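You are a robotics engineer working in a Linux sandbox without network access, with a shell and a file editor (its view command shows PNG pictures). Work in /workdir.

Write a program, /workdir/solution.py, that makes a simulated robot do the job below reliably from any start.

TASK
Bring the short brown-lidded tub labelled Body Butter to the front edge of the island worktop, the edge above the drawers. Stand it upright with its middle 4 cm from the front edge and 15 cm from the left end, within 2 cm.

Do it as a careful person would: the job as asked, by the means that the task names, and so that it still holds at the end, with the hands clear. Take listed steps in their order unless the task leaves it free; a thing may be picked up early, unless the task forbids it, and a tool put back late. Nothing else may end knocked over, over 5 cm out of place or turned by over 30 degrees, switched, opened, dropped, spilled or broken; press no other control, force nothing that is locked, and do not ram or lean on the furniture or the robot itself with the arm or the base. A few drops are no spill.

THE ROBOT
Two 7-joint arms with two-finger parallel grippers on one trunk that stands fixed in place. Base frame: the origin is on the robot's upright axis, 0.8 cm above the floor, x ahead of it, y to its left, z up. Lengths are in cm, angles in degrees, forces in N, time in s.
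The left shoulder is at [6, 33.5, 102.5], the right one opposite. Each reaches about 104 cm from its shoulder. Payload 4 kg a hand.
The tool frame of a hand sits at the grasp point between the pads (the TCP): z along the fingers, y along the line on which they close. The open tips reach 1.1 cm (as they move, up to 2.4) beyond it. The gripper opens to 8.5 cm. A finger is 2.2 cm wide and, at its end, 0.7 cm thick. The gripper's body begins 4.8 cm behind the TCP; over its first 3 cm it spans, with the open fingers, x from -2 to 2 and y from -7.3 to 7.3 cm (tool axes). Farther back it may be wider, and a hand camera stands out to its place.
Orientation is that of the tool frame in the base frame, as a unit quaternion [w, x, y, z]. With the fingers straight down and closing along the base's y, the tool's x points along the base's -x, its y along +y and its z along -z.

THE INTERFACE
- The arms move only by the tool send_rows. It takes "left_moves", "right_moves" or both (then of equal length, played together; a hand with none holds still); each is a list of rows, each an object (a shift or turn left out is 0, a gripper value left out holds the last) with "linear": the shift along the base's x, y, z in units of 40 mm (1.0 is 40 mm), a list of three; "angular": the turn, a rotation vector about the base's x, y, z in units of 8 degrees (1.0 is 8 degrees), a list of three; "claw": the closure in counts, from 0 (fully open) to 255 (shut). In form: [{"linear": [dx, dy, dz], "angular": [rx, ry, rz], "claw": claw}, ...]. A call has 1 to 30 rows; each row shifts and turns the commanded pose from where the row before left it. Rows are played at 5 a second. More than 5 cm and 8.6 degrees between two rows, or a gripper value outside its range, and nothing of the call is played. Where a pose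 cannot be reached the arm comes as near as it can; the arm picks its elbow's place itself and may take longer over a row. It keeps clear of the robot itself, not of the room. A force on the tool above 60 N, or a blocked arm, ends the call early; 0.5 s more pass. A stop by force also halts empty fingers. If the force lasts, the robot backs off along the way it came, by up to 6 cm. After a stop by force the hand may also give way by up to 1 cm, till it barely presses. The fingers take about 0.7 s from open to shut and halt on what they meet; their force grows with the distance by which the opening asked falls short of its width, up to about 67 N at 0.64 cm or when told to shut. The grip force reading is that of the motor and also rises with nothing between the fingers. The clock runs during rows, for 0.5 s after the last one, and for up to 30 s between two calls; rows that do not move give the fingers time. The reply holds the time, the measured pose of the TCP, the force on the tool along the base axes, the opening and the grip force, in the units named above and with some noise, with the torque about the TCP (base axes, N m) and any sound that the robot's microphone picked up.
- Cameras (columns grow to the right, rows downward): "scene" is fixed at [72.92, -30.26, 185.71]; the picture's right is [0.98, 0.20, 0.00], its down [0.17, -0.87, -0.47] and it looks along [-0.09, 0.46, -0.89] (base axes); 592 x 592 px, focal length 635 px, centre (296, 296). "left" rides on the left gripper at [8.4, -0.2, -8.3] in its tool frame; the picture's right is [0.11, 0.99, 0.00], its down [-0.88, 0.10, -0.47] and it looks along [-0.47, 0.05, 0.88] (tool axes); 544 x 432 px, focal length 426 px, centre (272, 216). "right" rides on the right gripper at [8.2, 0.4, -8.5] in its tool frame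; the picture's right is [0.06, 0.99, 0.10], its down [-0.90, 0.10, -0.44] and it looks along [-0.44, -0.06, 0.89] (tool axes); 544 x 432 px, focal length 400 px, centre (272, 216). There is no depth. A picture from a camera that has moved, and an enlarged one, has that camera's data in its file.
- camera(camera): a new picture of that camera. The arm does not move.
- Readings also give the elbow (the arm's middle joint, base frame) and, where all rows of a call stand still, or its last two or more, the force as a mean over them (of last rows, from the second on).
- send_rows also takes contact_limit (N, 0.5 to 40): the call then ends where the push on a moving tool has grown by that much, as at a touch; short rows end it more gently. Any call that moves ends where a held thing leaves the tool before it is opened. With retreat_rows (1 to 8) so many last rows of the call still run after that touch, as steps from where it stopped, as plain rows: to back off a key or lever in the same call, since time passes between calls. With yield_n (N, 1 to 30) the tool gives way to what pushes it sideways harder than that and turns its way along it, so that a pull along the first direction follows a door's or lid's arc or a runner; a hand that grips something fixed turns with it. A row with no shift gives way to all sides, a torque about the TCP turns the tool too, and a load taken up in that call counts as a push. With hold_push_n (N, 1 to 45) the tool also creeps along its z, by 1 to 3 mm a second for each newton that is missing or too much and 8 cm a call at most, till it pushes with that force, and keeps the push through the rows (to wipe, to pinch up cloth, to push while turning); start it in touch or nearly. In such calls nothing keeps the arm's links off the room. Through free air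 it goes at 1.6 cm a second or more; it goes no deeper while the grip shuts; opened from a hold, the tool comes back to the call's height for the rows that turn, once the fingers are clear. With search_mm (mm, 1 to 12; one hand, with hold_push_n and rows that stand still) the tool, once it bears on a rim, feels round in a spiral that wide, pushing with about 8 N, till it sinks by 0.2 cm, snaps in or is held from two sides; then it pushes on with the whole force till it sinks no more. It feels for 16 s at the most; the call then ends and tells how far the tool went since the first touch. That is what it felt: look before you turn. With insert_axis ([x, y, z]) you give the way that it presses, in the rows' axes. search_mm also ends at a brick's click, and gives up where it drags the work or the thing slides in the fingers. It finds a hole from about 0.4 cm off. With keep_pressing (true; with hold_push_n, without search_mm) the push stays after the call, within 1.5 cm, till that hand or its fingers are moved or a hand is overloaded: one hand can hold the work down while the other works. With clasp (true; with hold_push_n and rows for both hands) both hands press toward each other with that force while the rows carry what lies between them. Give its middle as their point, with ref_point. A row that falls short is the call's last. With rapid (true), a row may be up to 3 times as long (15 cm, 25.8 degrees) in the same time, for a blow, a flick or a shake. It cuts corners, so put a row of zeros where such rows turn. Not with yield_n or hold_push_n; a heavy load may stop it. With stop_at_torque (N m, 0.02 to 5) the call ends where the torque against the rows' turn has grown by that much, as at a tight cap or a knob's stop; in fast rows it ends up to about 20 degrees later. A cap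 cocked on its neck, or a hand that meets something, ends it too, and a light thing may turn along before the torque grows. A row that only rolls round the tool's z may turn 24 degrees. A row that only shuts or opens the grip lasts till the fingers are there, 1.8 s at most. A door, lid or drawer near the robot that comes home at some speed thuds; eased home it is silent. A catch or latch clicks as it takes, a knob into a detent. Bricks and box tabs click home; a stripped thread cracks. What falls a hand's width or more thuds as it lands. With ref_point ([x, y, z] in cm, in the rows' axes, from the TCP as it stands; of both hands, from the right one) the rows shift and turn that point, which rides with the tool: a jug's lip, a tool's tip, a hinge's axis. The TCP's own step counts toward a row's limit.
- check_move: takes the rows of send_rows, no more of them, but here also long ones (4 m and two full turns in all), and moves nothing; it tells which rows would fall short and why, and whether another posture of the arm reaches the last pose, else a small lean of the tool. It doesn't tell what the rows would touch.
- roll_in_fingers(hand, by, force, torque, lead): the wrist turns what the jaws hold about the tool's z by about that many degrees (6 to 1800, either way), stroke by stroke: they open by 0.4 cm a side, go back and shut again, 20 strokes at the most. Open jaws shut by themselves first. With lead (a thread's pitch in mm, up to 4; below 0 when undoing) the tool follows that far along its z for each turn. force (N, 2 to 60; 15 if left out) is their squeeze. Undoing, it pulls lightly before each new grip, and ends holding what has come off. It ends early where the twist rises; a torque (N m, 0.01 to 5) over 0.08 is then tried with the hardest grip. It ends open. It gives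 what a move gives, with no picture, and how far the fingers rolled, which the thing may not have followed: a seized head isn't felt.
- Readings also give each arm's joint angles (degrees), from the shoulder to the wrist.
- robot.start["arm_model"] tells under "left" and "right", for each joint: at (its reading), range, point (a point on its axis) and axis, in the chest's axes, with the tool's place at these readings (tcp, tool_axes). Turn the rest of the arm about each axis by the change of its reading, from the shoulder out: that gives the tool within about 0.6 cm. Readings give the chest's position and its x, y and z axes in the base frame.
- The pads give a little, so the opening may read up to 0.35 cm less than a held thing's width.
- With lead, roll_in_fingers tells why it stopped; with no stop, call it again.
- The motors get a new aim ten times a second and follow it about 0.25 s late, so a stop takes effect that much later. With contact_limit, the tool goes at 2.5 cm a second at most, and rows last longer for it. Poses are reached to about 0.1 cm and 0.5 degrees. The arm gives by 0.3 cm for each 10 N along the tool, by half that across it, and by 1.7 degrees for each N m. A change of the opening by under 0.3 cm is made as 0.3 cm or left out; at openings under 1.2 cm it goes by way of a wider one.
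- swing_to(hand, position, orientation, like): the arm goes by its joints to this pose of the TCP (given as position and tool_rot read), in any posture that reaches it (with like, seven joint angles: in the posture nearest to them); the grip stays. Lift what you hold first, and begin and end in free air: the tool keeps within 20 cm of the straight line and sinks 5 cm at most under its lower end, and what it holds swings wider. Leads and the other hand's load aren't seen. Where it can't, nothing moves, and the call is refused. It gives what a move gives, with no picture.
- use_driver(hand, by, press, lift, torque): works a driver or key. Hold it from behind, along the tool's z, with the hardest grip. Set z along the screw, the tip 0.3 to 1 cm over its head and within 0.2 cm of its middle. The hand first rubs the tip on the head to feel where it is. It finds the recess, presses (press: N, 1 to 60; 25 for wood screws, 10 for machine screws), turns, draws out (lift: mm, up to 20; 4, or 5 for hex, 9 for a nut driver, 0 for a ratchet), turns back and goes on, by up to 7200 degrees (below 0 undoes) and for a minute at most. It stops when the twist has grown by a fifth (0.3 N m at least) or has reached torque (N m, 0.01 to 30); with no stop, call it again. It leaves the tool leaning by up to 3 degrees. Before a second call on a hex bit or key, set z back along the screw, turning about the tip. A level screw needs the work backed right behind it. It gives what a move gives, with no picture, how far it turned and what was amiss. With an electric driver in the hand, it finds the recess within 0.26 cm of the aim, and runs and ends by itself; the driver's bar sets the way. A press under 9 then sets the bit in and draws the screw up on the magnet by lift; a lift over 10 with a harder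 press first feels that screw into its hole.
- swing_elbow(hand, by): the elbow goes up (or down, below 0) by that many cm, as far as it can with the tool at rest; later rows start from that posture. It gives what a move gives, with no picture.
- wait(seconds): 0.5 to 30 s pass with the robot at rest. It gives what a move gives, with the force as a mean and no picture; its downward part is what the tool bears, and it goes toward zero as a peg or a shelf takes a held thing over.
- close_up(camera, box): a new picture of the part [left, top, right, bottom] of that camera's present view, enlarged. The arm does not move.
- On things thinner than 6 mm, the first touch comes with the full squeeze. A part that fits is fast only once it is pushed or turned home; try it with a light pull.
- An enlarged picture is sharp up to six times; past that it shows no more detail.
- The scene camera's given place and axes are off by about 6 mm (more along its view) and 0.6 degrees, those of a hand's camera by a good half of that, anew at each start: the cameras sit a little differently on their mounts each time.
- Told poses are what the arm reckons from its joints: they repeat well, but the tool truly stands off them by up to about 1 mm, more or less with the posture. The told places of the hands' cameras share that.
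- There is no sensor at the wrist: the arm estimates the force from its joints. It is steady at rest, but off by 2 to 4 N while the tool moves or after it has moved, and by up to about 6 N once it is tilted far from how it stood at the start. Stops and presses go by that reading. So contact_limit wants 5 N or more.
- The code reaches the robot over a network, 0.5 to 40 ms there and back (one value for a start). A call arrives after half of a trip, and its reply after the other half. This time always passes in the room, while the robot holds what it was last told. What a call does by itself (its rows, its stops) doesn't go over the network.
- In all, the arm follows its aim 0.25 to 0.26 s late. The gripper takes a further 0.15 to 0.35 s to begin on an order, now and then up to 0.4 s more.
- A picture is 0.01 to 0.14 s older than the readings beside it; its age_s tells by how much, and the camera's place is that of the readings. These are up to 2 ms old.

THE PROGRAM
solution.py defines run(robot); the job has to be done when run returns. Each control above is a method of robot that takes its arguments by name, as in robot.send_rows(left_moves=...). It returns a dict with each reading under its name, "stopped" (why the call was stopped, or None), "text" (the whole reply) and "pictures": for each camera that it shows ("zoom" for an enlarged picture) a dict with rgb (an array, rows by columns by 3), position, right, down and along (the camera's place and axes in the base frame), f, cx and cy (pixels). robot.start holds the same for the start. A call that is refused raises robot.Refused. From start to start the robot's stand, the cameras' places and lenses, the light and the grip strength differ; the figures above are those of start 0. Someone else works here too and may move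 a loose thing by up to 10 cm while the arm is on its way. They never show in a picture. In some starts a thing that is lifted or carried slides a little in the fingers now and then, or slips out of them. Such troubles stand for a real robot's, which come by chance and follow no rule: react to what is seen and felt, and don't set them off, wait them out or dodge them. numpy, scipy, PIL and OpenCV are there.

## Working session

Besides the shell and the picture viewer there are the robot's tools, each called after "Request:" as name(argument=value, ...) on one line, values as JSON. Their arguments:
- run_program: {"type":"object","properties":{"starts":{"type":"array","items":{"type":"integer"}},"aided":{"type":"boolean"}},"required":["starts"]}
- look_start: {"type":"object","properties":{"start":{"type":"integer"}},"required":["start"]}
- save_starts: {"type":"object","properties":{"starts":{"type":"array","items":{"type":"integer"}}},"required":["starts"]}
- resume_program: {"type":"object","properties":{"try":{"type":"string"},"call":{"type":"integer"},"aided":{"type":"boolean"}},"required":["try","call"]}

Start 0 reads:
clock: 0.0
left_position: [40.9, 21.0, 116.82]
left_tool_rot: [0.0, -0.001, 1.0, 0.0]
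left_wrist_force: [0.0, 0.0, 0.0]
left_wrist_torque: [0.0, 0.0, 0.0]
left_grip_width: 8.52
left_grasp_force: 0.1
left_joint angles: [-5.0, 9.6, -29.7, 74.8, 4.8, 96.8, 156.2]
left_elbow: [12.59, 34.21, 144.01]
right_position: [42.71, -17.17, 110.68]
right_tool_rot: [0.001, 0.0, 1.0, 0.001]
right_wrist_force: [0.0, 0.0, 0.0]
right_wrist_torque: [0.0, 0.0, 0.0]
right_grip_width: 8.52
right_grasp_force: 0.1
right_joint angles: [-16.0, 19.2, -55.9, 80.7, 15.8, 88.2, 141.1]
right_elbow: [18.6, -37.41, 142.4]
chest position: [0.01, 0.0, 102.48]
chest axes: [[1.0, 0.0004, 0.0], [-0.0004, 1.0, 0.0], [0.0, 0.0, 1.0]]
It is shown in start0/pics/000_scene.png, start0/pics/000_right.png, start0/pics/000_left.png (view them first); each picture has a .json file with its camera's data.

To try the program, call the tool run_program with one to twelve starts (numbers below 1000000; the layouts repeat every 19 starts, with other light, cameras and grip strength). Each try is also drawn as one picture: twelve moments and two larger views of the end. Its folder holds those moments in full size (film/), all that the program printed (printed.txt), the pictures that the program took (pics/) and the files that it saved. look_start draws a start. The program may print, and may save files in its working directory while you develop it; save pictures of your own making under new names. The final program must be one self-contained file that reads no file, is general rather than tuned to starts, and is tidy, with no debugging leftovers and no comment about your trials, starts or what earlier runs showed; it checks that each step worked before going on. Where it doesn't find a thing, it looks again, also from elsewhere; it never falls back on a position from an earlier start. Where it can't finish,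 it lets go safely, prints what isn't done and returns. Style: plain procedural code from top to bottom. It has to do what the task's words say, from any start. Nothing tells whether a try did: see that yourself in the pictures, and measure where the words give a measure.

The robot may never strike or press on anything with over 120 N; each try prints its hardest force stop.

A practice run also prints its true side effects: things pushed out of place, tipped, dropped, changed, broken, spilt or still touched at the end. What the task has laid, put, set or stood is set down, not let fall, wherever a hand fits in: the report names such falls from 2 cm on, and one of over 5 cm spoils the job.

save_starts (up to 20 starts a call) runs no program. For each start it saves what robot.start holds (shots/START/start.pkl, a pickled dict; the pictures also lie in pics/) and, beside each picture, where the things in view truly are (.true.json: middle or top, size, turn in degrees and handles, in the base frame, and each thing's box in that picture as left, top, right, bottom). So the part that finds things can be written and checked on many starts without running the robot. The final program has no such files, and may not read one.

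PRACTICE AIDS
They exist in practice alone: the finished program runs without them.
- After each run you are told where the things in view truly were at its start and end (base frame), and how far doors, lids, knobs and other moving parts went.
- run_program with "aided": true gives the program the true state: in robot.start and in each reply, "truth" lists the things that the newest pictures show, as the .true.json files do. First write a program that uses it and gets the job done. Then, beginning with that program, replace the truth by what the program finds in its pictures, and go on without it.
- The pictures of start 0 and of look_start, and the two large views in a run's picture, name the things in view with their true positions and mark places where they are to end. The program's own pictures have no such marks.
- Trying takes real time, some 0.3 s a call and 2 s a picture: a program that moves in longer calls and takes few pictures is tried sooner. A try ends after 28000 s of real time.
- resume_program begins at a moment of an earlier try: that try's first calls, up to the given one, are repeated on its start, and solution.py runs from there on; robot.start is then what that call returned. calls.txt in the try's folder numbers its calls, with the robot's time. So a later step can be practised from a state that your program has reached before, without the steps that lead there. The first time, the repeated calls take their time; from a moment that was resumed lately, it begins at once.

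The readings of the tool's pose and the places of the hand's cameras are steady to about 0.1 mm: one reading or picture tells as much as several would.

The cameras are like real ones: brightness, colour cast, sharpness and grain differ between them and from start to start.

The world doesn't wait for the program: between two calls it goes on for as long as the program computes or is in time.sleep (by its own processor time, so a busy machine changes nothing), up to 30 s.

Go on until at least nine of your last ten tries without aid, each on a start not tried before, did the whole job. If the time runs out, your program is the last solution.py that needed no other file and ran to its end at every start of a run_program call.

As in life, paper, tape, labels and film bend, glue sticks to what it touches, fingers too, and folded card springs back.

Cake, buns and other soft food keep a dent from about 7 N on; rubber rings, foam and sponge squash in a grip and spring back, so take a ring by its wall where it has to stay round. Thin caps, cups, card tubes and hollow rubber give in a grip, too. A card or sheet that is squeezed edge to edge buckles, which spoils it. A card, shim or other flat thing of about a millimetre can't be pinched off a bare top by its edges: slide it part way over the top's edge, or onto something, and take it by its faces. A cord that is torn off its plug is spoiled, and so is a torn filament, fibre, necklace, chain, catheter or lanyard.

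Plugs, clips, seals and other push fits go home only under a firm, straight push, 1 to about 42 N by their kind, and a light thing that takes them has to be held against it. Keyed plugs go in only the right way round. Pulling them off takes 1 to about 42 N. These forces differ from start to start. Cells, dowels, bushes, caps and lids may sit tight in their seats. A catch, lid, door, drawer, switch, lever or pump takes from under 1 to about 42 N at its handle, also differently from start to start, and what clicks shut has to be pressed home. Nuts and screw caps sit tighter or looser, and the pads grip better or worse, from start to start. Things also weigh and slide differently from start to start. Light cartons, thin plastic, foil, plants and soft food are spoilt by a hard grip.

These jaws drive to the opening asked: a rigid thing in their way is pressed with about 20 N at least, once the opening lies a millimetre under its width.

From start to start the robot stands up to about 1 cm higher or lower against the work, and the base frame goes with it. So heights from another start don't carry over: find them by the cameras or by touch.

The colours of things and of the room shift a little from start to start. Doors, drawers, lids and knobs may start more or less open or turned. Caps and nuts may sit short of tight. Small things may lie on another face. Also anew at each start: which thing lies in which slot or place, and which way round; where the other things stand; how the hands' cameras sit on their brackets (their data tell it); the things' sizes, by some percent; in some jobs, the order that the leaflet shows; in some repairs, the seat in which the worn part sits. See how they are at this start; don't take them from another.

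```bash
cd /workdir; ls -laR . | head -50; cat start0/pics/*.json
```

```text
.:
total 16
drwxr-xr-x  4 agent agent 4096 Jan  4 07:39 .
drwxr-xr-x 22 root  root  4096 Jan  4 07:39 ..
drwxr-xr-x  2 agent agent 4096 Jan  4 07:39 pics
drwxr-xr-x  3 agent agent 4096 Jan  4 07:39 start0

./pics:
total 8
drwxr-xr-x 2 agent agent 4096 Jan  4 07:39 .
drwxr-xr-x 4 agent agent 4096 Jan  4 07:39 ..

./start0:
total 12
drwxr-xr-x 3 agent agent 4096 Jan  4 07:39 .
drwxr-xr-x 4 agent agent 4096 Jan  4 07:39 ..
drwxr-xr-x 2 agent agent 4096 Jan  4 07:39 pics

./start0/pics:
total 1048
drwxr-xr-x 2 agent agent   4096 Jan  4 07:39 .
drwxr-xr-x 3 agent agent   4096 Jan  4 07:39 ..
-rw-r--r-- 1 agent agent    197 Jan  1  1970 000_left.json
-rw-r--r-- 1 agent agent 302838 Jan  1  1970 000_left.png
-rw-r--r-- 1 agent agent    198 Jan  1  1970 000_right.json
-rw-r--r-- 1 agent agent 284605 Jan  1  1970 000_right.png
-rw-r--r-- 1 agent agent    193 Jan  1  1970 000_scene.json
-rw-r--r-- 1 agent agent 459551 Jan  1  1970 000_scene.png
{"position": [32.55, 20.75, 125.01], "right": [-0.1109, 0.9938, -0.0022], "down": [0.8772, 0.0989, 0.4699], "along": [0.4673, 0.0502, -0.8827], "f": 425.5, "cx": 272.0, "cy": 216.0, "age_s": 0.047}{"position": [34.5, -16.74, 119.27], "right": [-0.0595, 0.9934, -0.0975], "down": [0.8943, 0.0965, 0.4368], "along": [0.4434, -0.0611, -0.8942], "f": 399.6, "cx": 272.0, "cy": 216.0, "age_s": 0.034}{"position": [72.92, -30.26, 185.71], "right": [0.9806, 0.196, 0.0], "down": [0.1735, -0.8681, -0.465], "along": [-0.0911, 0.456, -0.8853], "f": 635.2, "cx": 296.0, "cy": 296.0, "age_s": 0.031}
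```

View /workdir/start0/pics/000_scene.png

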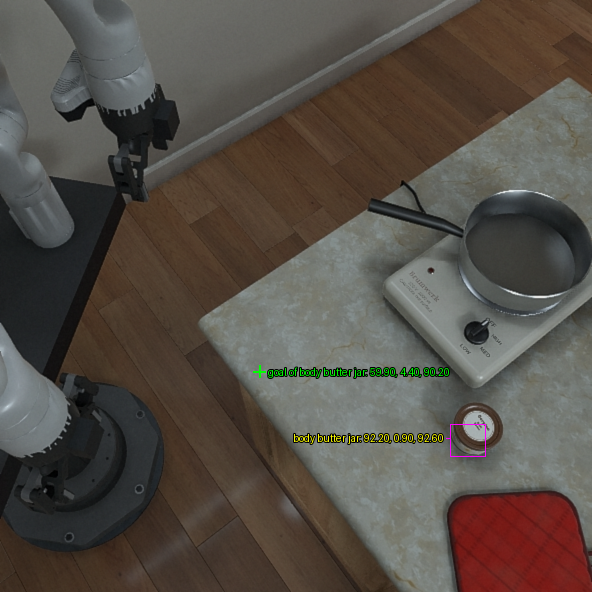

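View /workdir/start0/pics/000_right.png

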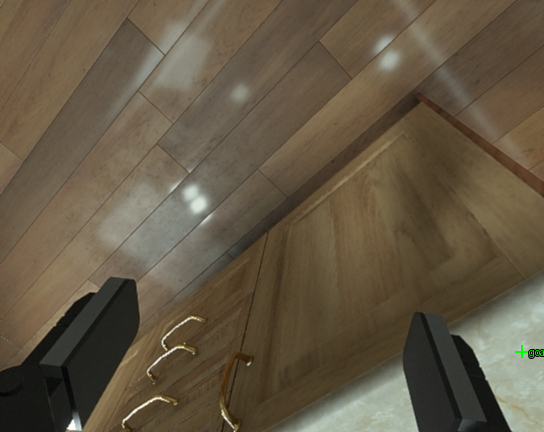

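View /workdir/start0/pics/000_left.png

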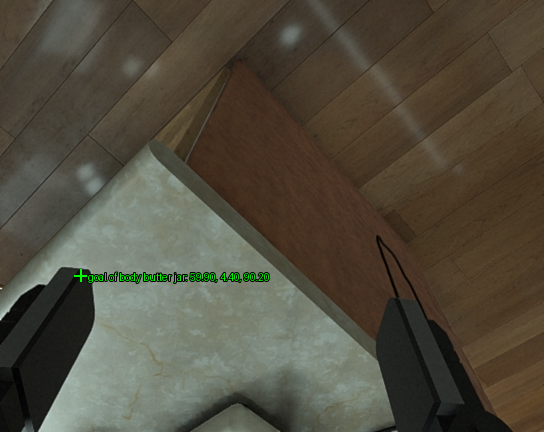

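Request:
save_starts(starts=[0,1,2,3,4,5,6,7,8,9,10,11,12,13,14,15,16,17,18,19])

```text
shots/0: start.pkl, pics/000_scene.true.json, pics/000_right.true.json, pics/000_left.true.json
shots/1: start.pkl, pics/000_scene.true.json, pics/000_right.true.json, pics/000_left.true.json
shots/2: start.pkl, pics/000_scene.true.json, pics/000_right.true.json, pics/000_left.true.json
shots/3: start.pkl, pics/000_scene.true.json, pics/000_right.true.json, pics/000_left.true.json
shots/4: start.pkl, pics/000_scene.true.json, pics/000_right.true.json, pics/000_left.true.json
shots/5: start.pkl, pics/000_scene.true.json, pics/000_right.true.json, pics/000_left.true.json
shots/6: start.pkl, pics/000_scene.true.json, pics/000_right.true.json, pics/000_left.true.json
shots/7: start.pkl, pics/000_scene.true.json, pics/000_right.true.json, pics/000_left.true.json
shots/8: start.pkl, pics/000_scene.true.json, pics/000_right.true.json, pics/000_left.true.json
shots/9: start.pkl, pics/000_scene.true.json, pics/000_right.true.json, pics/000_left.true.json
shots/10: start.pkl, pics/000_scene.true.json, pics/000_right.true.json, pics/000_left.true.json
shots/11: start.pkl, pics/000_scene.true.json, pics/000_right.true.json, pics/000_left.true.json
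shots/12: start.pkl, pics/000_scene.true.json, pics/000_right.true.json, pics/000_left.true.json
shots/13: start.pkl, pics/000_scene.true.json, pics/000_right.true.json, pics/000_left.true.json
shots/14: start.pkl, pics/000_scene.true.json, pics/000_right.true.json, pics/000_left.true.json
shots/15: start.pkl, pics/000_scene.true.json, pics/000_right.true.json, pics/000_left.true.json
shots/16: start.pkl, pics/000_scene.true.json, pics/000_right.true.json, pics/000_left.true.json
shots/17: start.pkl, pics/000_scene.true.json, pics/000_right.true.json, pics/000_left.true.json
shots/18: start.pkl, pics/000_scene.true.json, pics/000_right.true.json, pics/000_left.true.json
shots/19: start.pkl, pics/000_scene.true.json, pics/000_right.true.json, pics/000_left.true.json
```

```bash
cd /workdir; ls -R shots/0; for i in 0 1 2; do cat shots/$i/pics/000_scene.true.json; echo; cat shots/$i/pics/000_left.true.json; echo; done
python3 -c "
import pickle
d=pickle.load(open('shots/0/start.pkl','rb'))
for k,v in d.items():
    if k!='pictures': print(k, repr(v))
for k,v in d['pictures'].items(): print(k,{a:(b if a!='rgb' else (b.shape,b.dtype)) for a,b in v.items()})
"
python3 -c "
from PIL import Image, ImageDraw
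for g in range(0,20,6):
    ids=list(range(g,min(20,g+6)))
    M=Image.new('RGB',(592*3,592*2))
    for j,i in enumerate(ids):
        im=Image.open(f'shots/{i}/pics/000_scene.png').convert('RGB'); print(i,im.size)
        ImageDraw.Draw(im).text((5,5),str(i),fill=(255,255,0))
        M.paste(im,(592*(j%3),592*(j//3)))
    M.save(f'/tmp/m{g//6}.png')
"; nproc; python3 -c "import cv2,scipy,numpy,sys;print(cv2.__version__,scipy.__version__,numpy.__version__,sys.version)"
```

```text
shots/0:
pics
start.pkl

shots/0/pics:
000_left.json
000_left.png
000_left.true.json
000_right.json
000_right.png
000_right.true.json
000_scene.json
000_scene.png
000_scene.true.json
{"time_s": 0.0, "things": [{"name": "body butter jar", "centre": [92.2, 0.9, 92.6], "size": [6.4, 6.4, 4.9], "yaw": -50.0, "tilt": 0, "foot_top_z": [90.1, 95.1], "box": [450, 424, 485, 456]}]}
{"time_s": 0.0, "things": [{"name": "body butter jar", "centre": [92.2, 0.9, 92.6], "size": [6.4, 6.4, 4.9], "yaw": -50.0, "tilt": 0, "foot_top_z": [90.1, 95.1]}]}
{"time_s": 0.0, "things": []}
{"time_s": 0.0, "things": []}
{"time_s": 0.0, "things": [{"name": "body butter jar", "centre": [88.2, 3.4, 93.3], "size": [6.4, 6.4, 4.9], "yaw": -40.0, "tilt": 0, "foot_top_z": [90.8, 95.7], "box": [150, 415, 167, 448]}]}
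{"time_s": 0.0, "things": [{"name": "body butter jar", "centre": [88.2, 3.4, 93.3], "size": [6.4, 6.4, 4.9], "yaw": -40.0, "tilt": 0, "foot_top_z": [90.8, 95.7]}]}
stopped None
text 'clock: 0.0\nleft_position: [40.9, 21.0, 116.82]\nleft_tool_rot: [0.0, -0.001, 1.0, 0.0]\nleft_wrist_force: [0.0, 0.0, 0.0]\nleft_wrist_torque: [0.0, 0.0, 0.0]\nleft_grip_width: 8.52\nleft_grasp_force: 0.1\nleft_joint angles: [-5.0, 9.6, -29.7, 74.8, 4.8, 96.8, 156.2]\nleft_elbow: [12.59, 34.21, 144.01]\nright_position: [42.71, -17.17, 110.68]\nright_tool_rot: [0.001, 0.0, 1.0, 0.001]\nright_wrist_force: [0.0, 0.0, 0.0]\nright_wrist_torque: [0.0, 0.0, 0.0]\nright_grip_width: 8.52\nright_grasp_force: 0.1\nright_joint angles: [-16.0, 19.2, -55.9, 80.7, 15.8, 88.2, 141.1]\nright_elbow: [18.6, -37.41, 142.4]\nchest position: [0.01, 0.0, 102.48]\nchest axes: [[1.0, 0.0004, 0.0], [-0.0004, 1.0, 0.0], [0.0, 0.0, 1.0]]'
clock 0.0
left_position [40.9, 21.0, 116.82]
left_tool_rot [0.0, -0.001, 1.0, 0.0]
left_wrist_force [0.0, 0.0, 0.0]
left_wrist_torque [0.0, 0.0, 0.0]
left_grip_width 8.52
left_grasp_force 0.1
left_joint angles [-5.0, 9.6, -29.7, 74.8, 4.8, 96.8, 156.2]
left_elbow [12.59, 34.21, 144.01]
right_position [42.71, -17.17, 110.68]
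right_tool_rot [0.001, 0.0, 1.0, 0.001]
right_wrist_force [0.0, 0.0, 0.0]
right_wrist_torque [0.0, 0.0, 0.0]
right_grip_width 8.52
right_grasp_force 0.1
right_joint angles [-16.0, 19.2, -55.9, 80.7, 15.8, 88.2, 141.1]
right_elbow [18.6, -37.41, 142.4]
chest position [0.01, 0.0, 102.48]
chest axes [[1.0, 0.0004, 0.0], [-0.0004, 1.0, 0.0], [0.0, 0.0, 1.0]]
arm_model {'left': {'at': [-5.0, 9.59, -29.71, 74.85, 4.77, 96.76, 156.17], 'range': [[-175.0, 175.0], [-126.0, 126.0], [-175.0, 175.0], [2.0, 145.0], [-175.0, 175.0], [-117.0, 117.0], [-175.0, 175.0]], 'point': [[6.0, 33.0, -12.84], [5.95, 33.54, 0.0], [9.39, 34.48, 20.74], [12.62, 34.2, 41.54], [31.3, 25.27, 44.05], [40.92, 21.01, 45.3], [40.91, 21.0, 28.56]], 'axis': [[0.0, 0.0, -1.0], [-0.0872, 0.9962, 0.0], [0.166, 0.0145, 0.986], [0.411, 0.9079, -0.0826], [0.9086, -0.4006, 0.118], [0.4035, 0.915, -0.0001], [0.0002, -0.0002, -1.0]], 'slides': [False, False, False, False, False, False, False], 'tcp': [40.91, 20.99, 14.35], 'tool_axes': [[-1.0, -0.0005, -0.0002], [-0.0005, 1.0, -0.0002], [0.0002, -0.0002, -1.0]]}, 'right': {'at': [-15.95, 19.19, -55.9, 80.72, 15.81, 88.21, 141.07], 'range': [[-175.0, 175.0], [-126.0, 126.0], [-175.0, 175.0], [2.0, 145.0], [-175.0, 175.0], [-117.0, 117.0], [-175.0, 175.0]], 'point': [[6.0, -33.0, -12.84], [5.85, -33.52, 0.0], [12.33, -36.03, 19.87], [18.6, -37.45, 39.91], [34.43, -23.89, 39.47], [42.66, -17.23, 39.16], [42.67, -17.2, 22.41]], 'axis': [[0.0, 0.0, 1.0], [0.2748, 0.9615, 0.0], [-0.3161, 0.0903, -0.9444], [-0.5979, 0.754, 0.2722], [-0.778, -0.6276, 0.0295], [-0.6279, 0.7783, -0.0001], [-0.0014, -0.001, 1.0]], 'slides': [False, False, False, False, False, False, False], 'tcp': [42.69, -17.18, 8.21], 'tool_axes': [[-1.0, 0.0006, -0.0014], [0.0006, 1.0, 0.001], [0.0014, 0.001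, -1.0]]}}
scene {'position': array([ 72.92, -30.26, 185.71]), 'right': array([0.9806, 0.196 , 0.    ]), 'down': array([ 0.1735, -0.8681, -0.465 ]), 'along': array([-0.0911,  0.456 , -0.8853]), 'f': 635.2, 'cx': 296.0, 'cy': 296.0, 'age_s': 0.031, 'rgb': ((592, 592, 3), dtype('uint8'))}
right {'position': array([ 34.5 , -16.74, 119.27]), 'right': array([-0.0595,  0.9934, -0.0975]), 'down': array([0.8943, 0.0965, 0.4368]), 'along': array([ 0.4434, -0.0611, -0.8942]), 'f': 399.6, 'cx': 272.0, 'cy': 216.0, 'age_s': 0.034, 'rgb': ((432, 544, 3), dtype('uint8'))}
left {'position': array([ 32.55,  20.75, 125.01]), 'right': array([-0.1109,  0.9938, -0.0022]), 'down': array([0.8772, 0.0989, 0.4699]), 'along': array([ 0.4673,  0.0502, -0.8827]), 'f': 425.5, 'cx': 272.0, 'cy': 216.0, 'age_s': 0.047, 'rgb': ((432, 544, 3), dtype('uint8'))}
0 (592, 592)
1 (592, 592)
2 (592, 592)
3 (592, 592)
4 (592, 592)
5 (592, 592)
6 (592, 592)
7 (592, 592)
8 (592, 592)
9 (592, 592)
10 (592, 592)
11 (592, 592)
12 (592, 592)
13 (592, 592)
14 (592, 592)
15 (592, 592)
16 (592, 592)
17 (592, 592)
18 (592, 592)
19 (592, 592)
2
4.12.0 1.16.1 2.3.5 3.13.15 (main, Aug  5 2026, 12:25:43) [GCC 15.3.0]
```

View /tmp/m0.png

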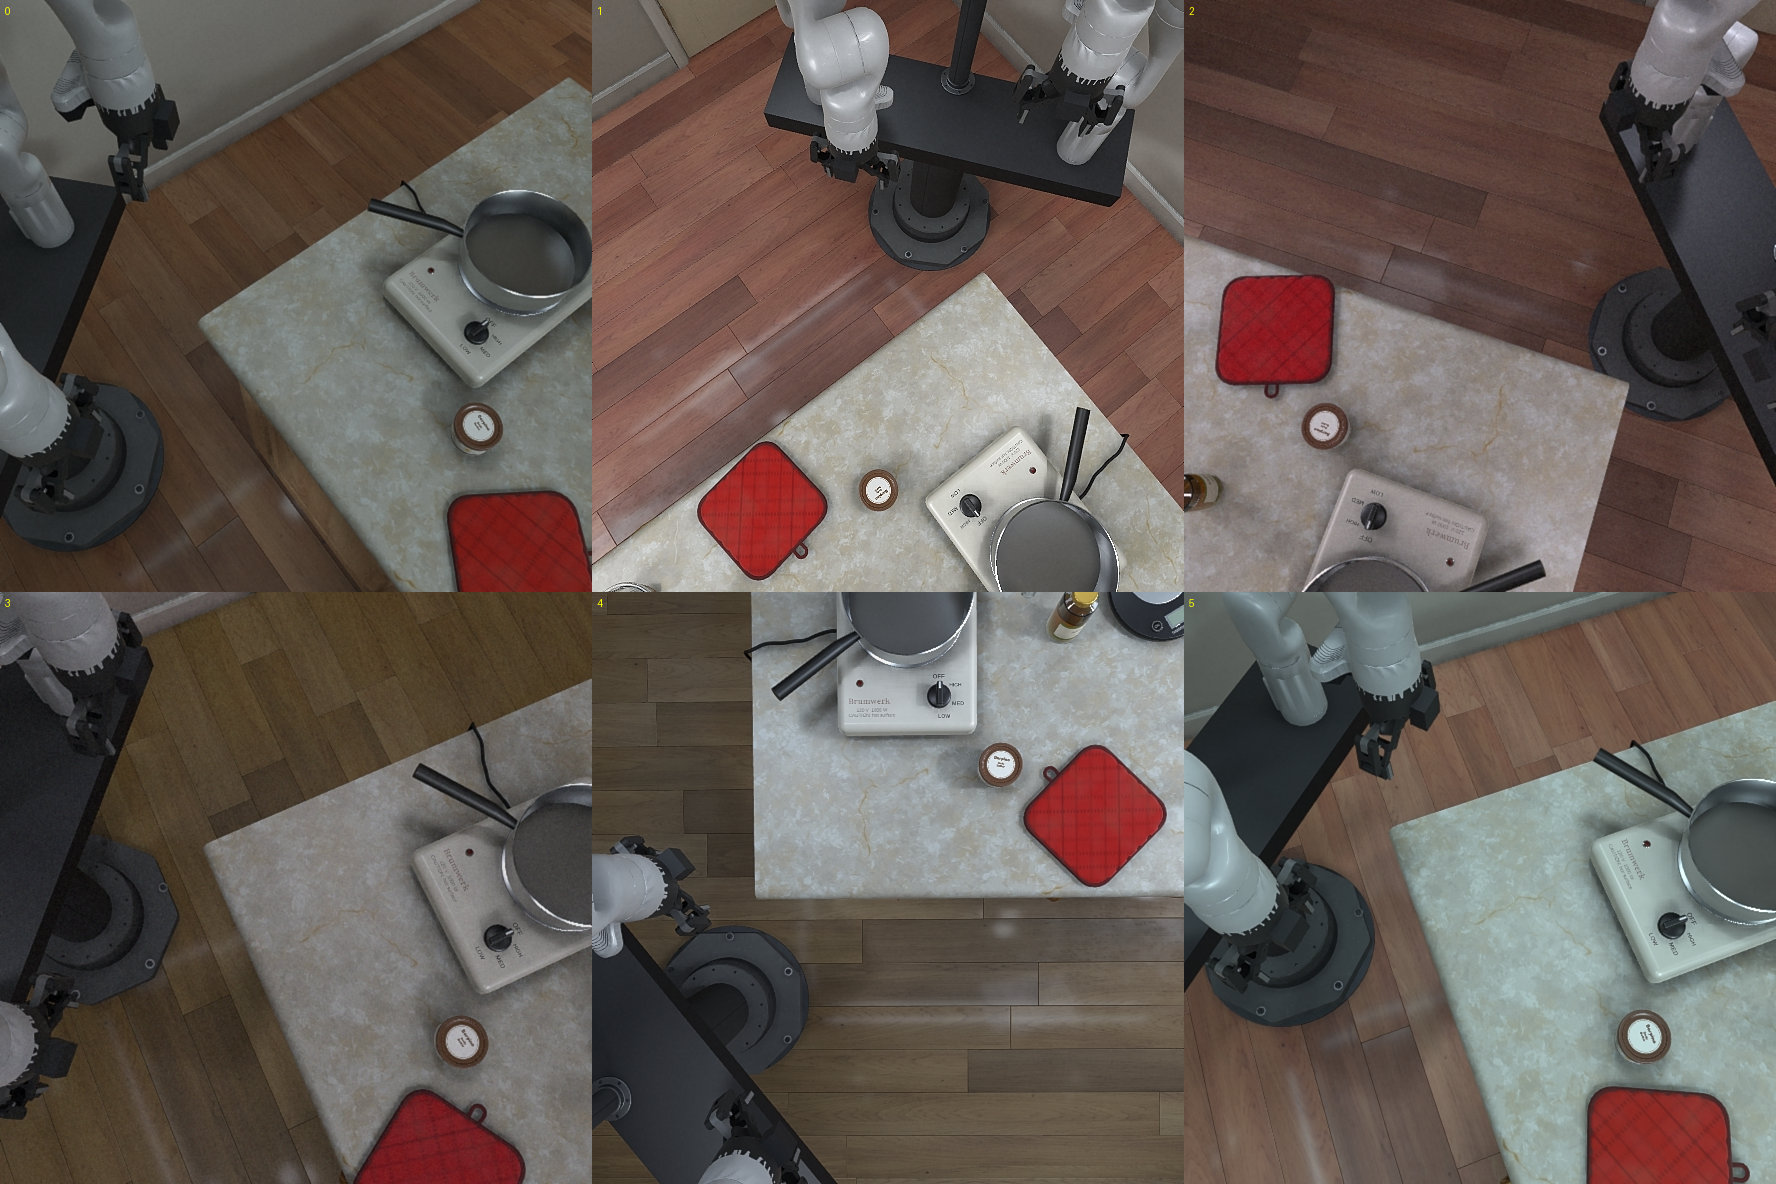

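View /tmp/m1.png

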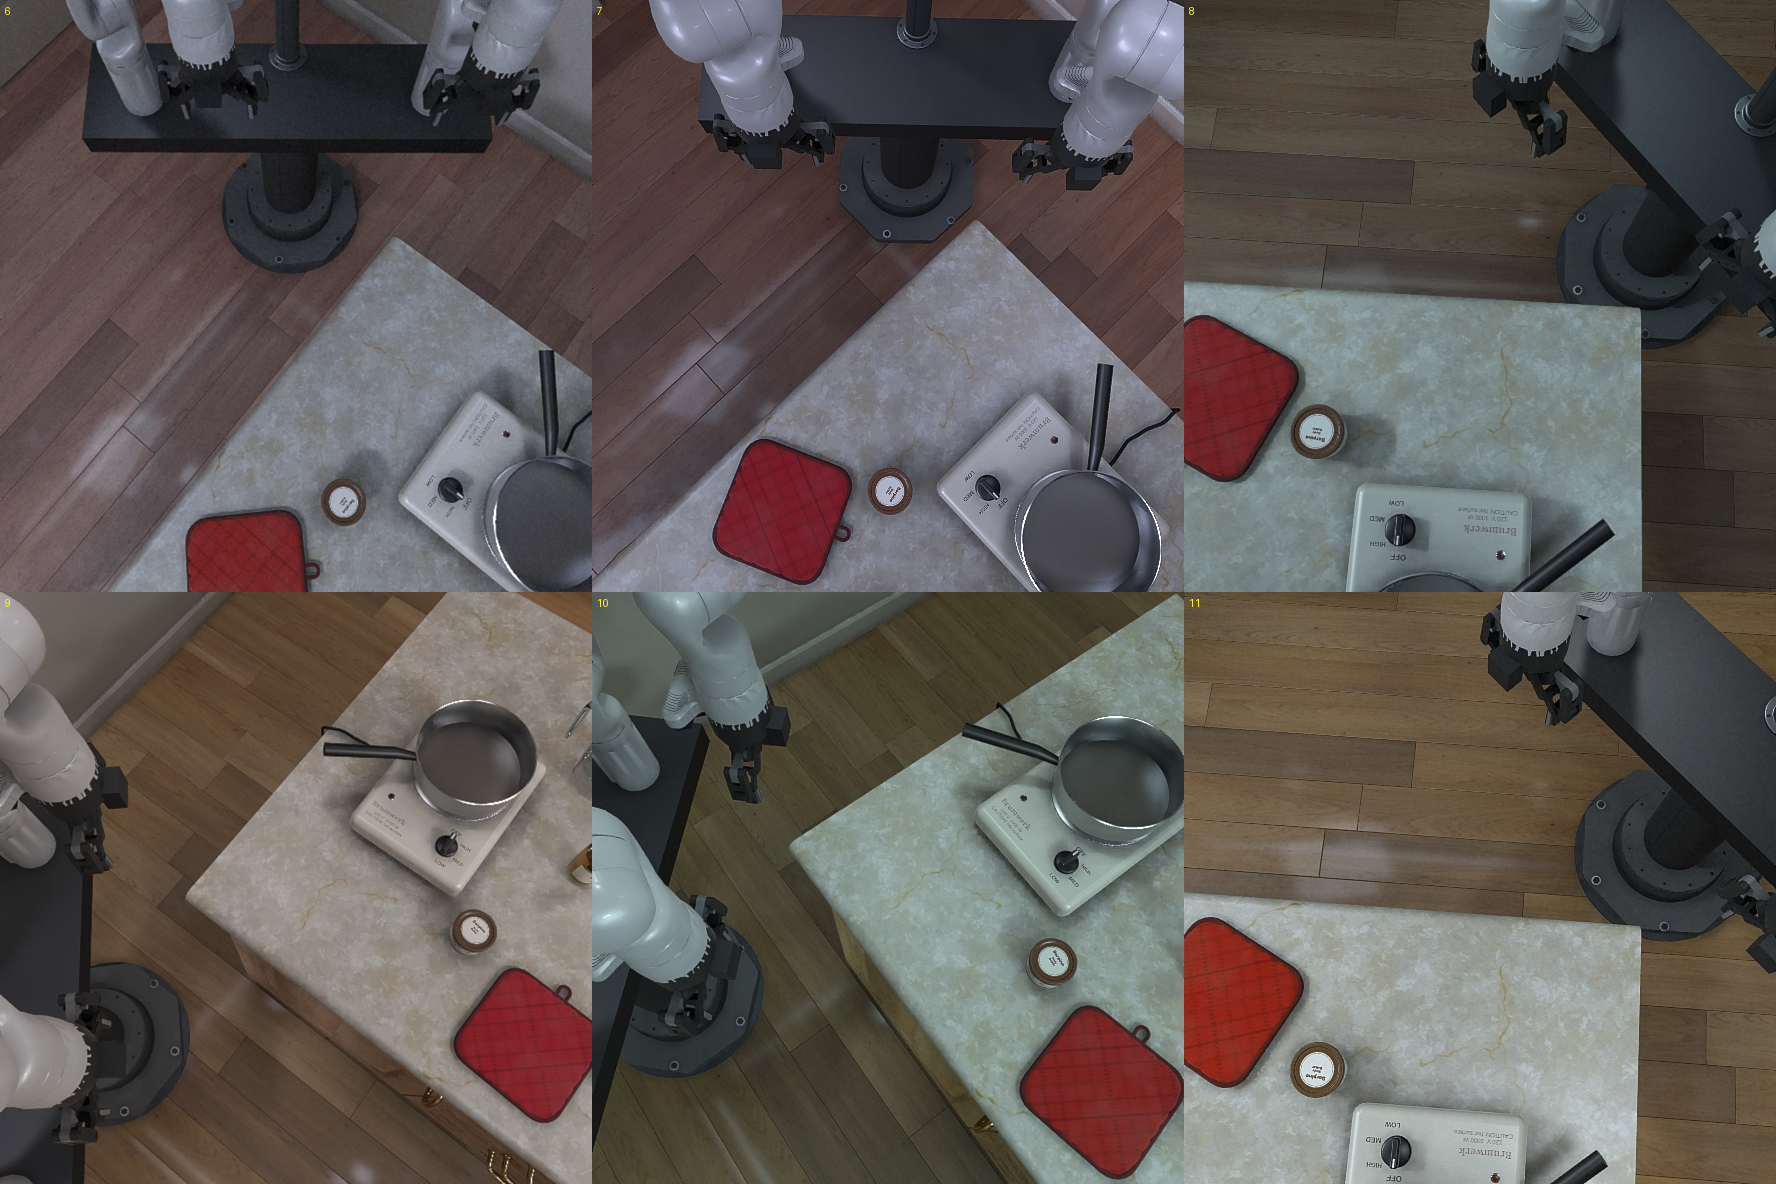

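View /tmp/m2.png

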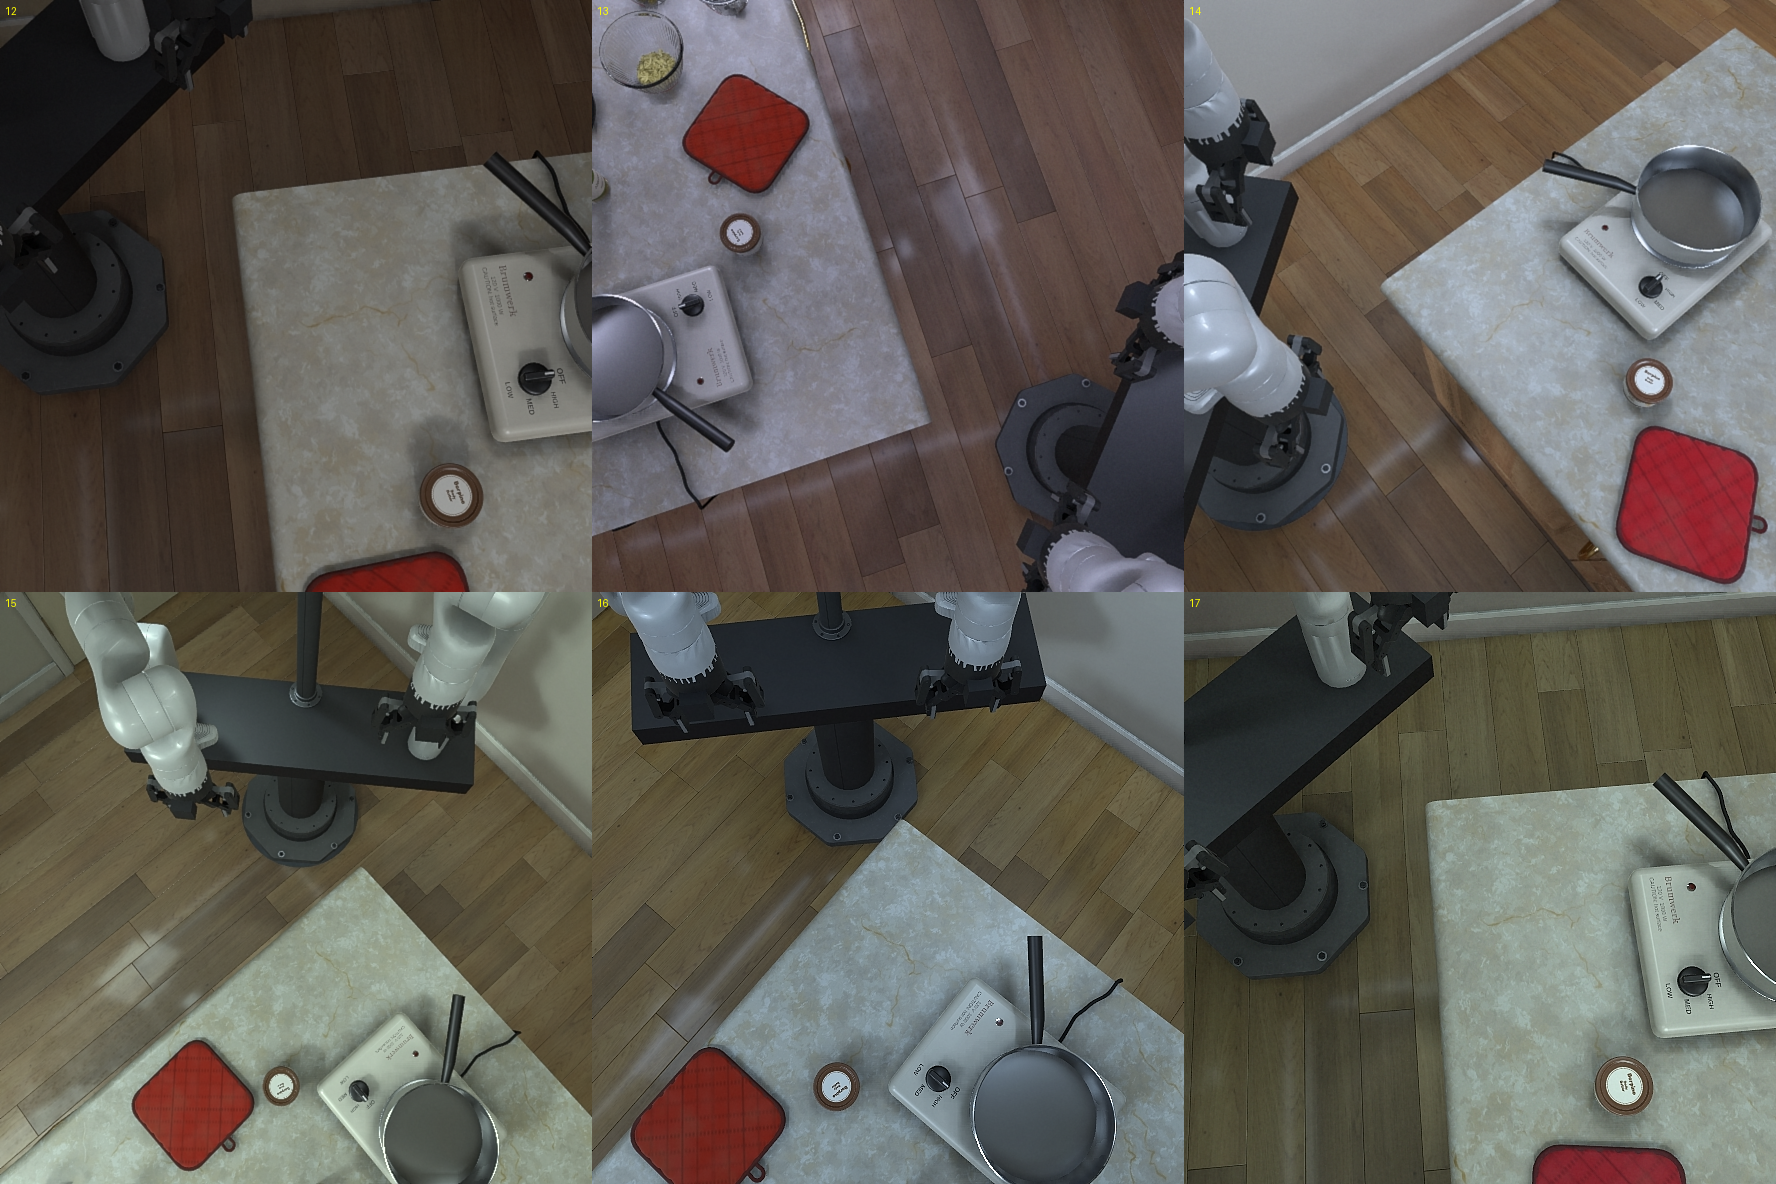

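View /tmp/m3.png

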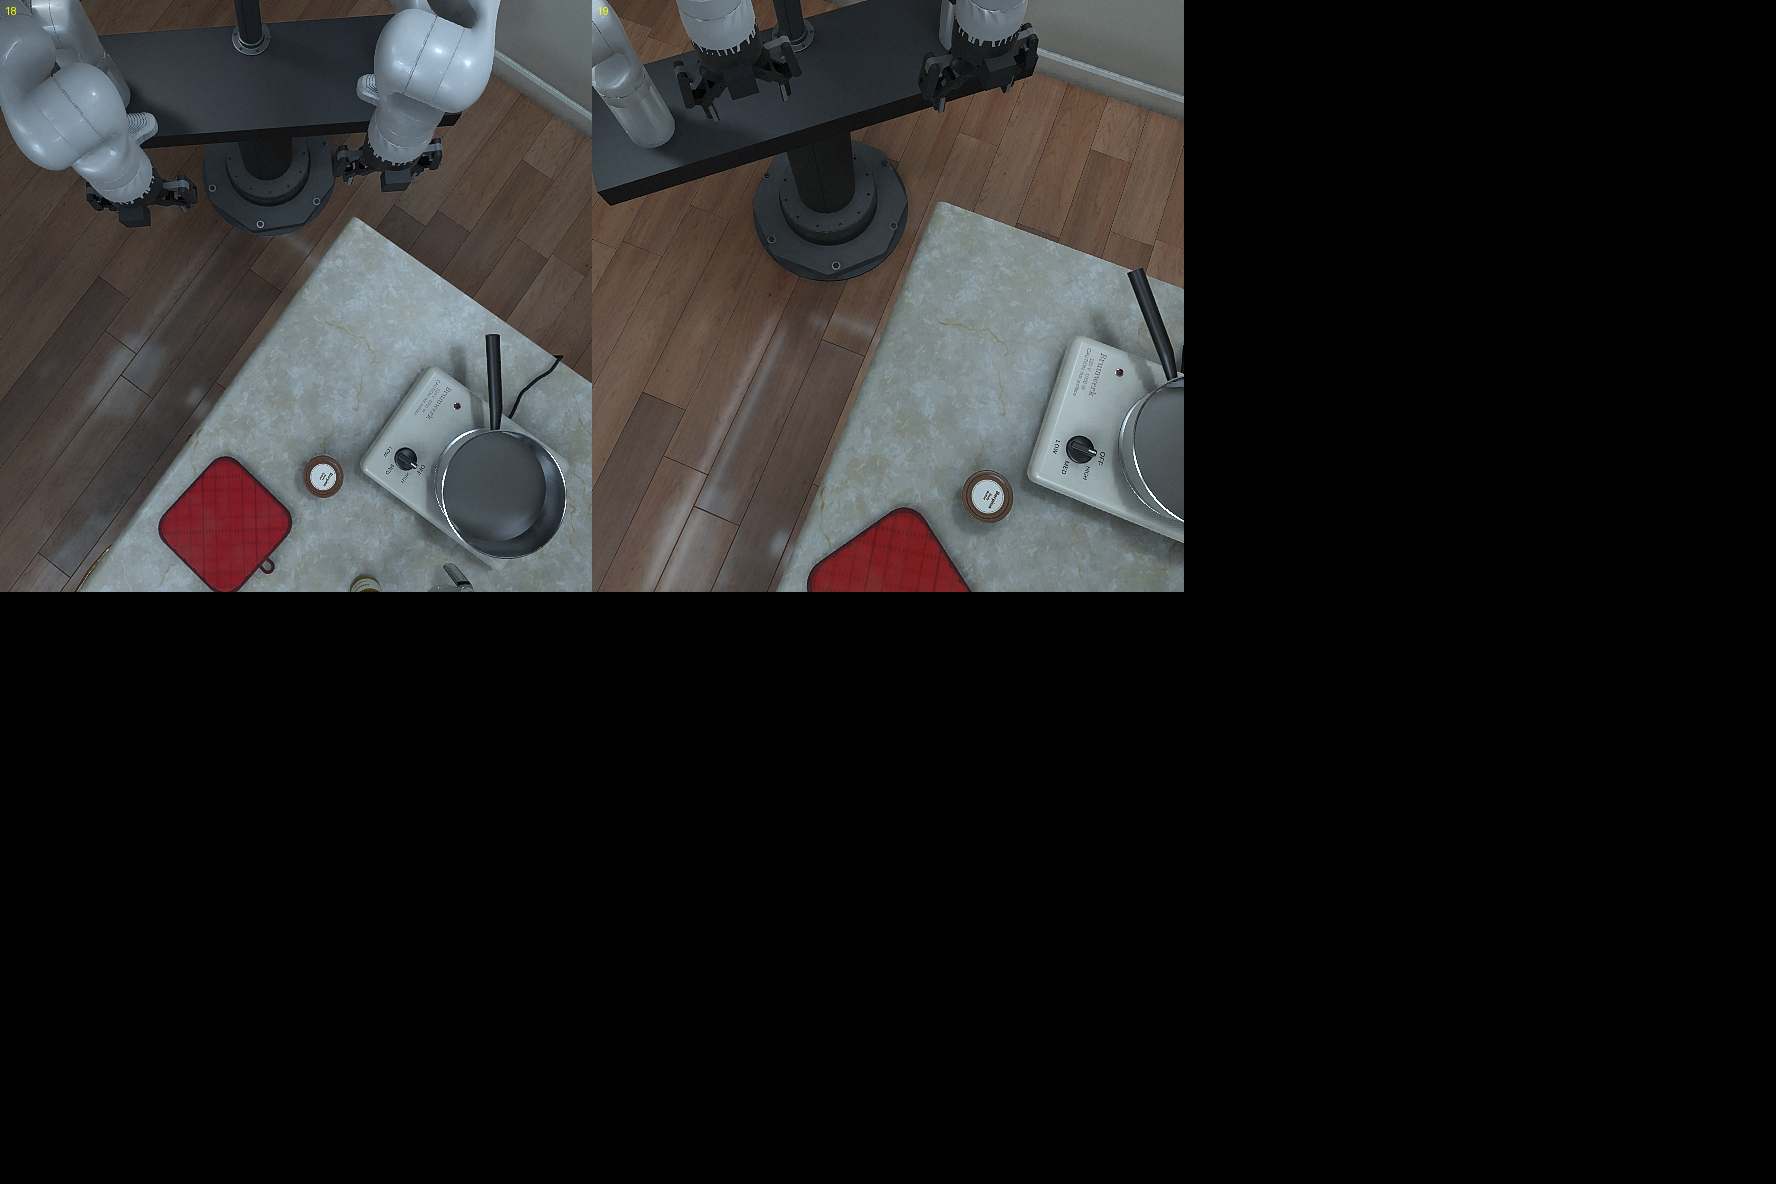

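```bash
cd /workdir; python3 -c "
import pickle,json
for i in range(20):
    d=pickle.load(open(f'shots/{i}/start.pkl','rb'))
    t=json.load(open(f'shots/{i}/pics/000_scene.true.json'))['things']
    s=d['pictures']['scene']
    print(i,[(x['name'],x['centre'],x['size'],x['yaw'],x['foot_top_z']) for x in t],d['left_position'],d['right_position'],s['position'],s['f'],d['pictures']['left']['f'],d['pictures']['right']['f'], list(d['pictures']))
"
python3 -c "
from PIL import Image, ImageDraw
M=Image.new('RGB',(544*5*2//3,432*4*2//3))
for i in range(20):
    im=Image.open(f'shots/{i}/pics/000_left.png').convert('RGB').resize((362,288))
    ImageDraw.Draw(im).text((5,5),str(i),fill=(255,255,0))
    M.paste(im,(362*(i%5),288*(i//5)))
M.save(f'/tmp/l.png')
"
```

```text
0 [('body butter jar', [92.2, 0.9, 92.6], [6.4, 6.4, 4.9], -50.0, [90.1, 95.1])] [40.9, 21.0, 116.82] [42.71, -17.17, 110.68] [ 72.92 -30.26 185.71] 635.2 425.5 399.6 ['scene', 'right', 'left']
1 [] [33.46, 17.13, 121.94] [44.58, -11.52, 110.78] [ 81.79   4.16 190.88] 514.4 433.3 429.9 ['scene', 'right', 'left']
2 [('body butter jar', [88.2, 3.4, 93.3], [6.4, 6.4, 4.9], -40.0, [90.8, 95.7])] [32.96, 18.14, 119.13] [35.06, -13.65, 119.17] [ 67.08  19.05 190.8 ] 616.9 447.4 387.2 ['scene', 'right', 'left']
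3 [('body butter jar', [86.2, -9.4, 94.1], [6.4, 6.4, 4.9], -40.0, [91.6, 96.5])] [35.24, 13.31, 120.6] [39.41, -23.65, 115.07] [ 64.66 -15.85 192.07] 683.5 384.6 389.1 ['scene', 'right', 'left']
4 [('body butter jar', [90.9, 1.6, 92.6], [6.4, 6.4, 4.9], -50.0, [90.2, 95.1])] [43.09, 16.02, 110.7] [33.95, -16.08, 116.82] [ 67.18  -1.42 191.71] 596.4 443.6 425.1 ['scene', 'right', 'left']Traceback (most recent call last):
  File "<string>", line 7, in <module>
    print(i,[(x['name'],x['centre'],x['size'],x['yaw'],x['foot_top_z']) for x in t],d['left_position'],d['right_position'],s['position'],s['f'],d['pictures']['left']['f'],d['pictures']['right']['f'], list(d['pictures']))
                                    ~^^^^^^^^
KeyError: 'size'
```

View /tmp/l.png

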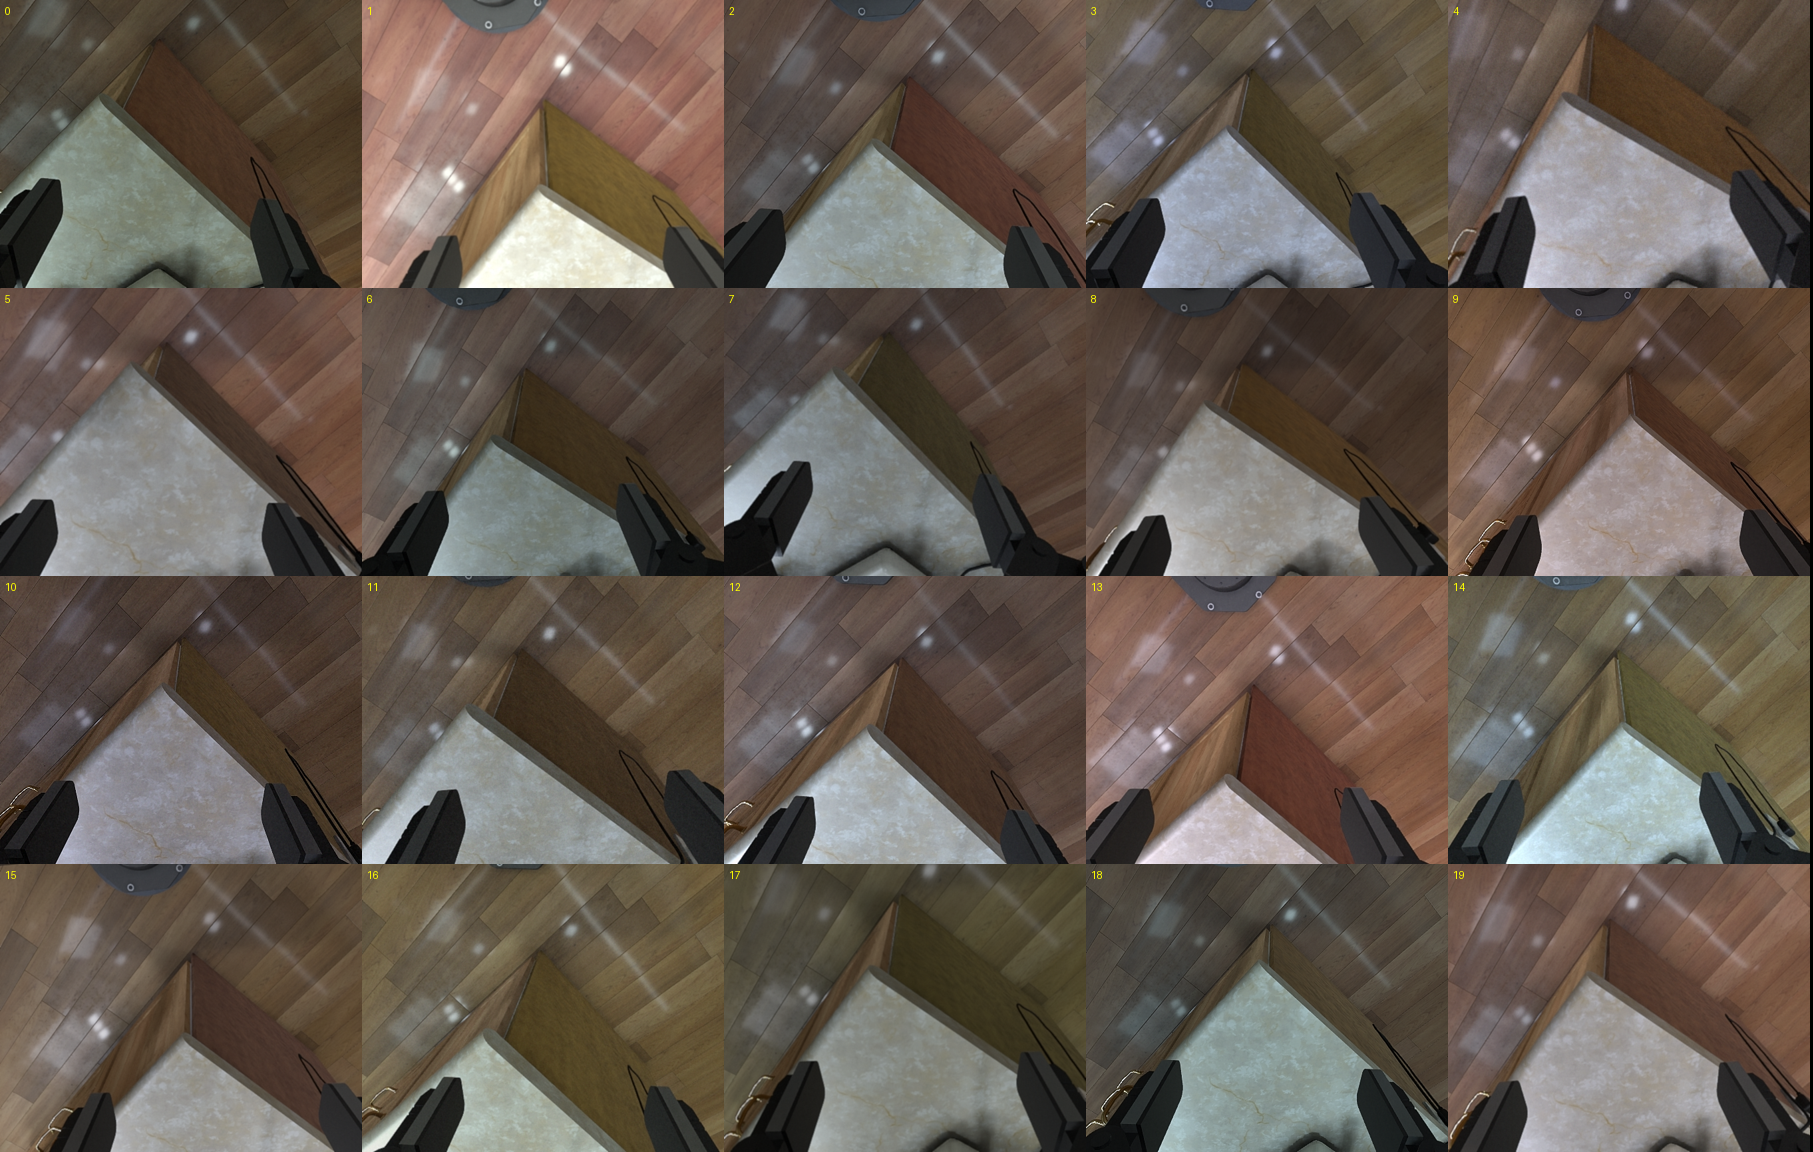

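Request:
look_start(start=1)

```text
clock: 0.0
left_position: [33.46, 17.13, 121.94]
left_tool_rot: [0.0, 0.001, 1.0, -0.001]
left_wrist_force: [0.0, 0.0, 0.0]
left_wrist_torque: [0.0, 0.0, 0.0]
left_grip_width: 8.52
left_grasp_force: 0.0
left_joint angles: [31.1, 1.8, 1.5, 72.8, -0.1, 105.4, 150.4]
left_elbow: [7.4, 32.78, 144.5]
right_position: [44.58, -11.52, 110.78]
right_tool_rot: [0.0, 0.0, 1.0, 0.0]
right_wrist_force: [0.0, 0.0, 0.0]
right_wrist_torque: [0.0, 0.0, 0.0]
right_grip_width: 8.52
right_grasp_force: 0.1
right_joint angles: [11.8, 19.6, -25.9, 73.3, 8.5, 89.0, 143.5]
right_elbow: [19.7, -30.69, 142.19]
chest position: [-0.0, 0.0, 102.49]
chest axes: [[1.0, 0.0, 0.0], [0.0, 1.0, 0.0], [0.0, 0.0, 1.0]]
pictures: runs/002_start1/pics/000_scene.png, runs/002_start1/pics/000_right.png, runs/002_start1/pics/000_left.png
```

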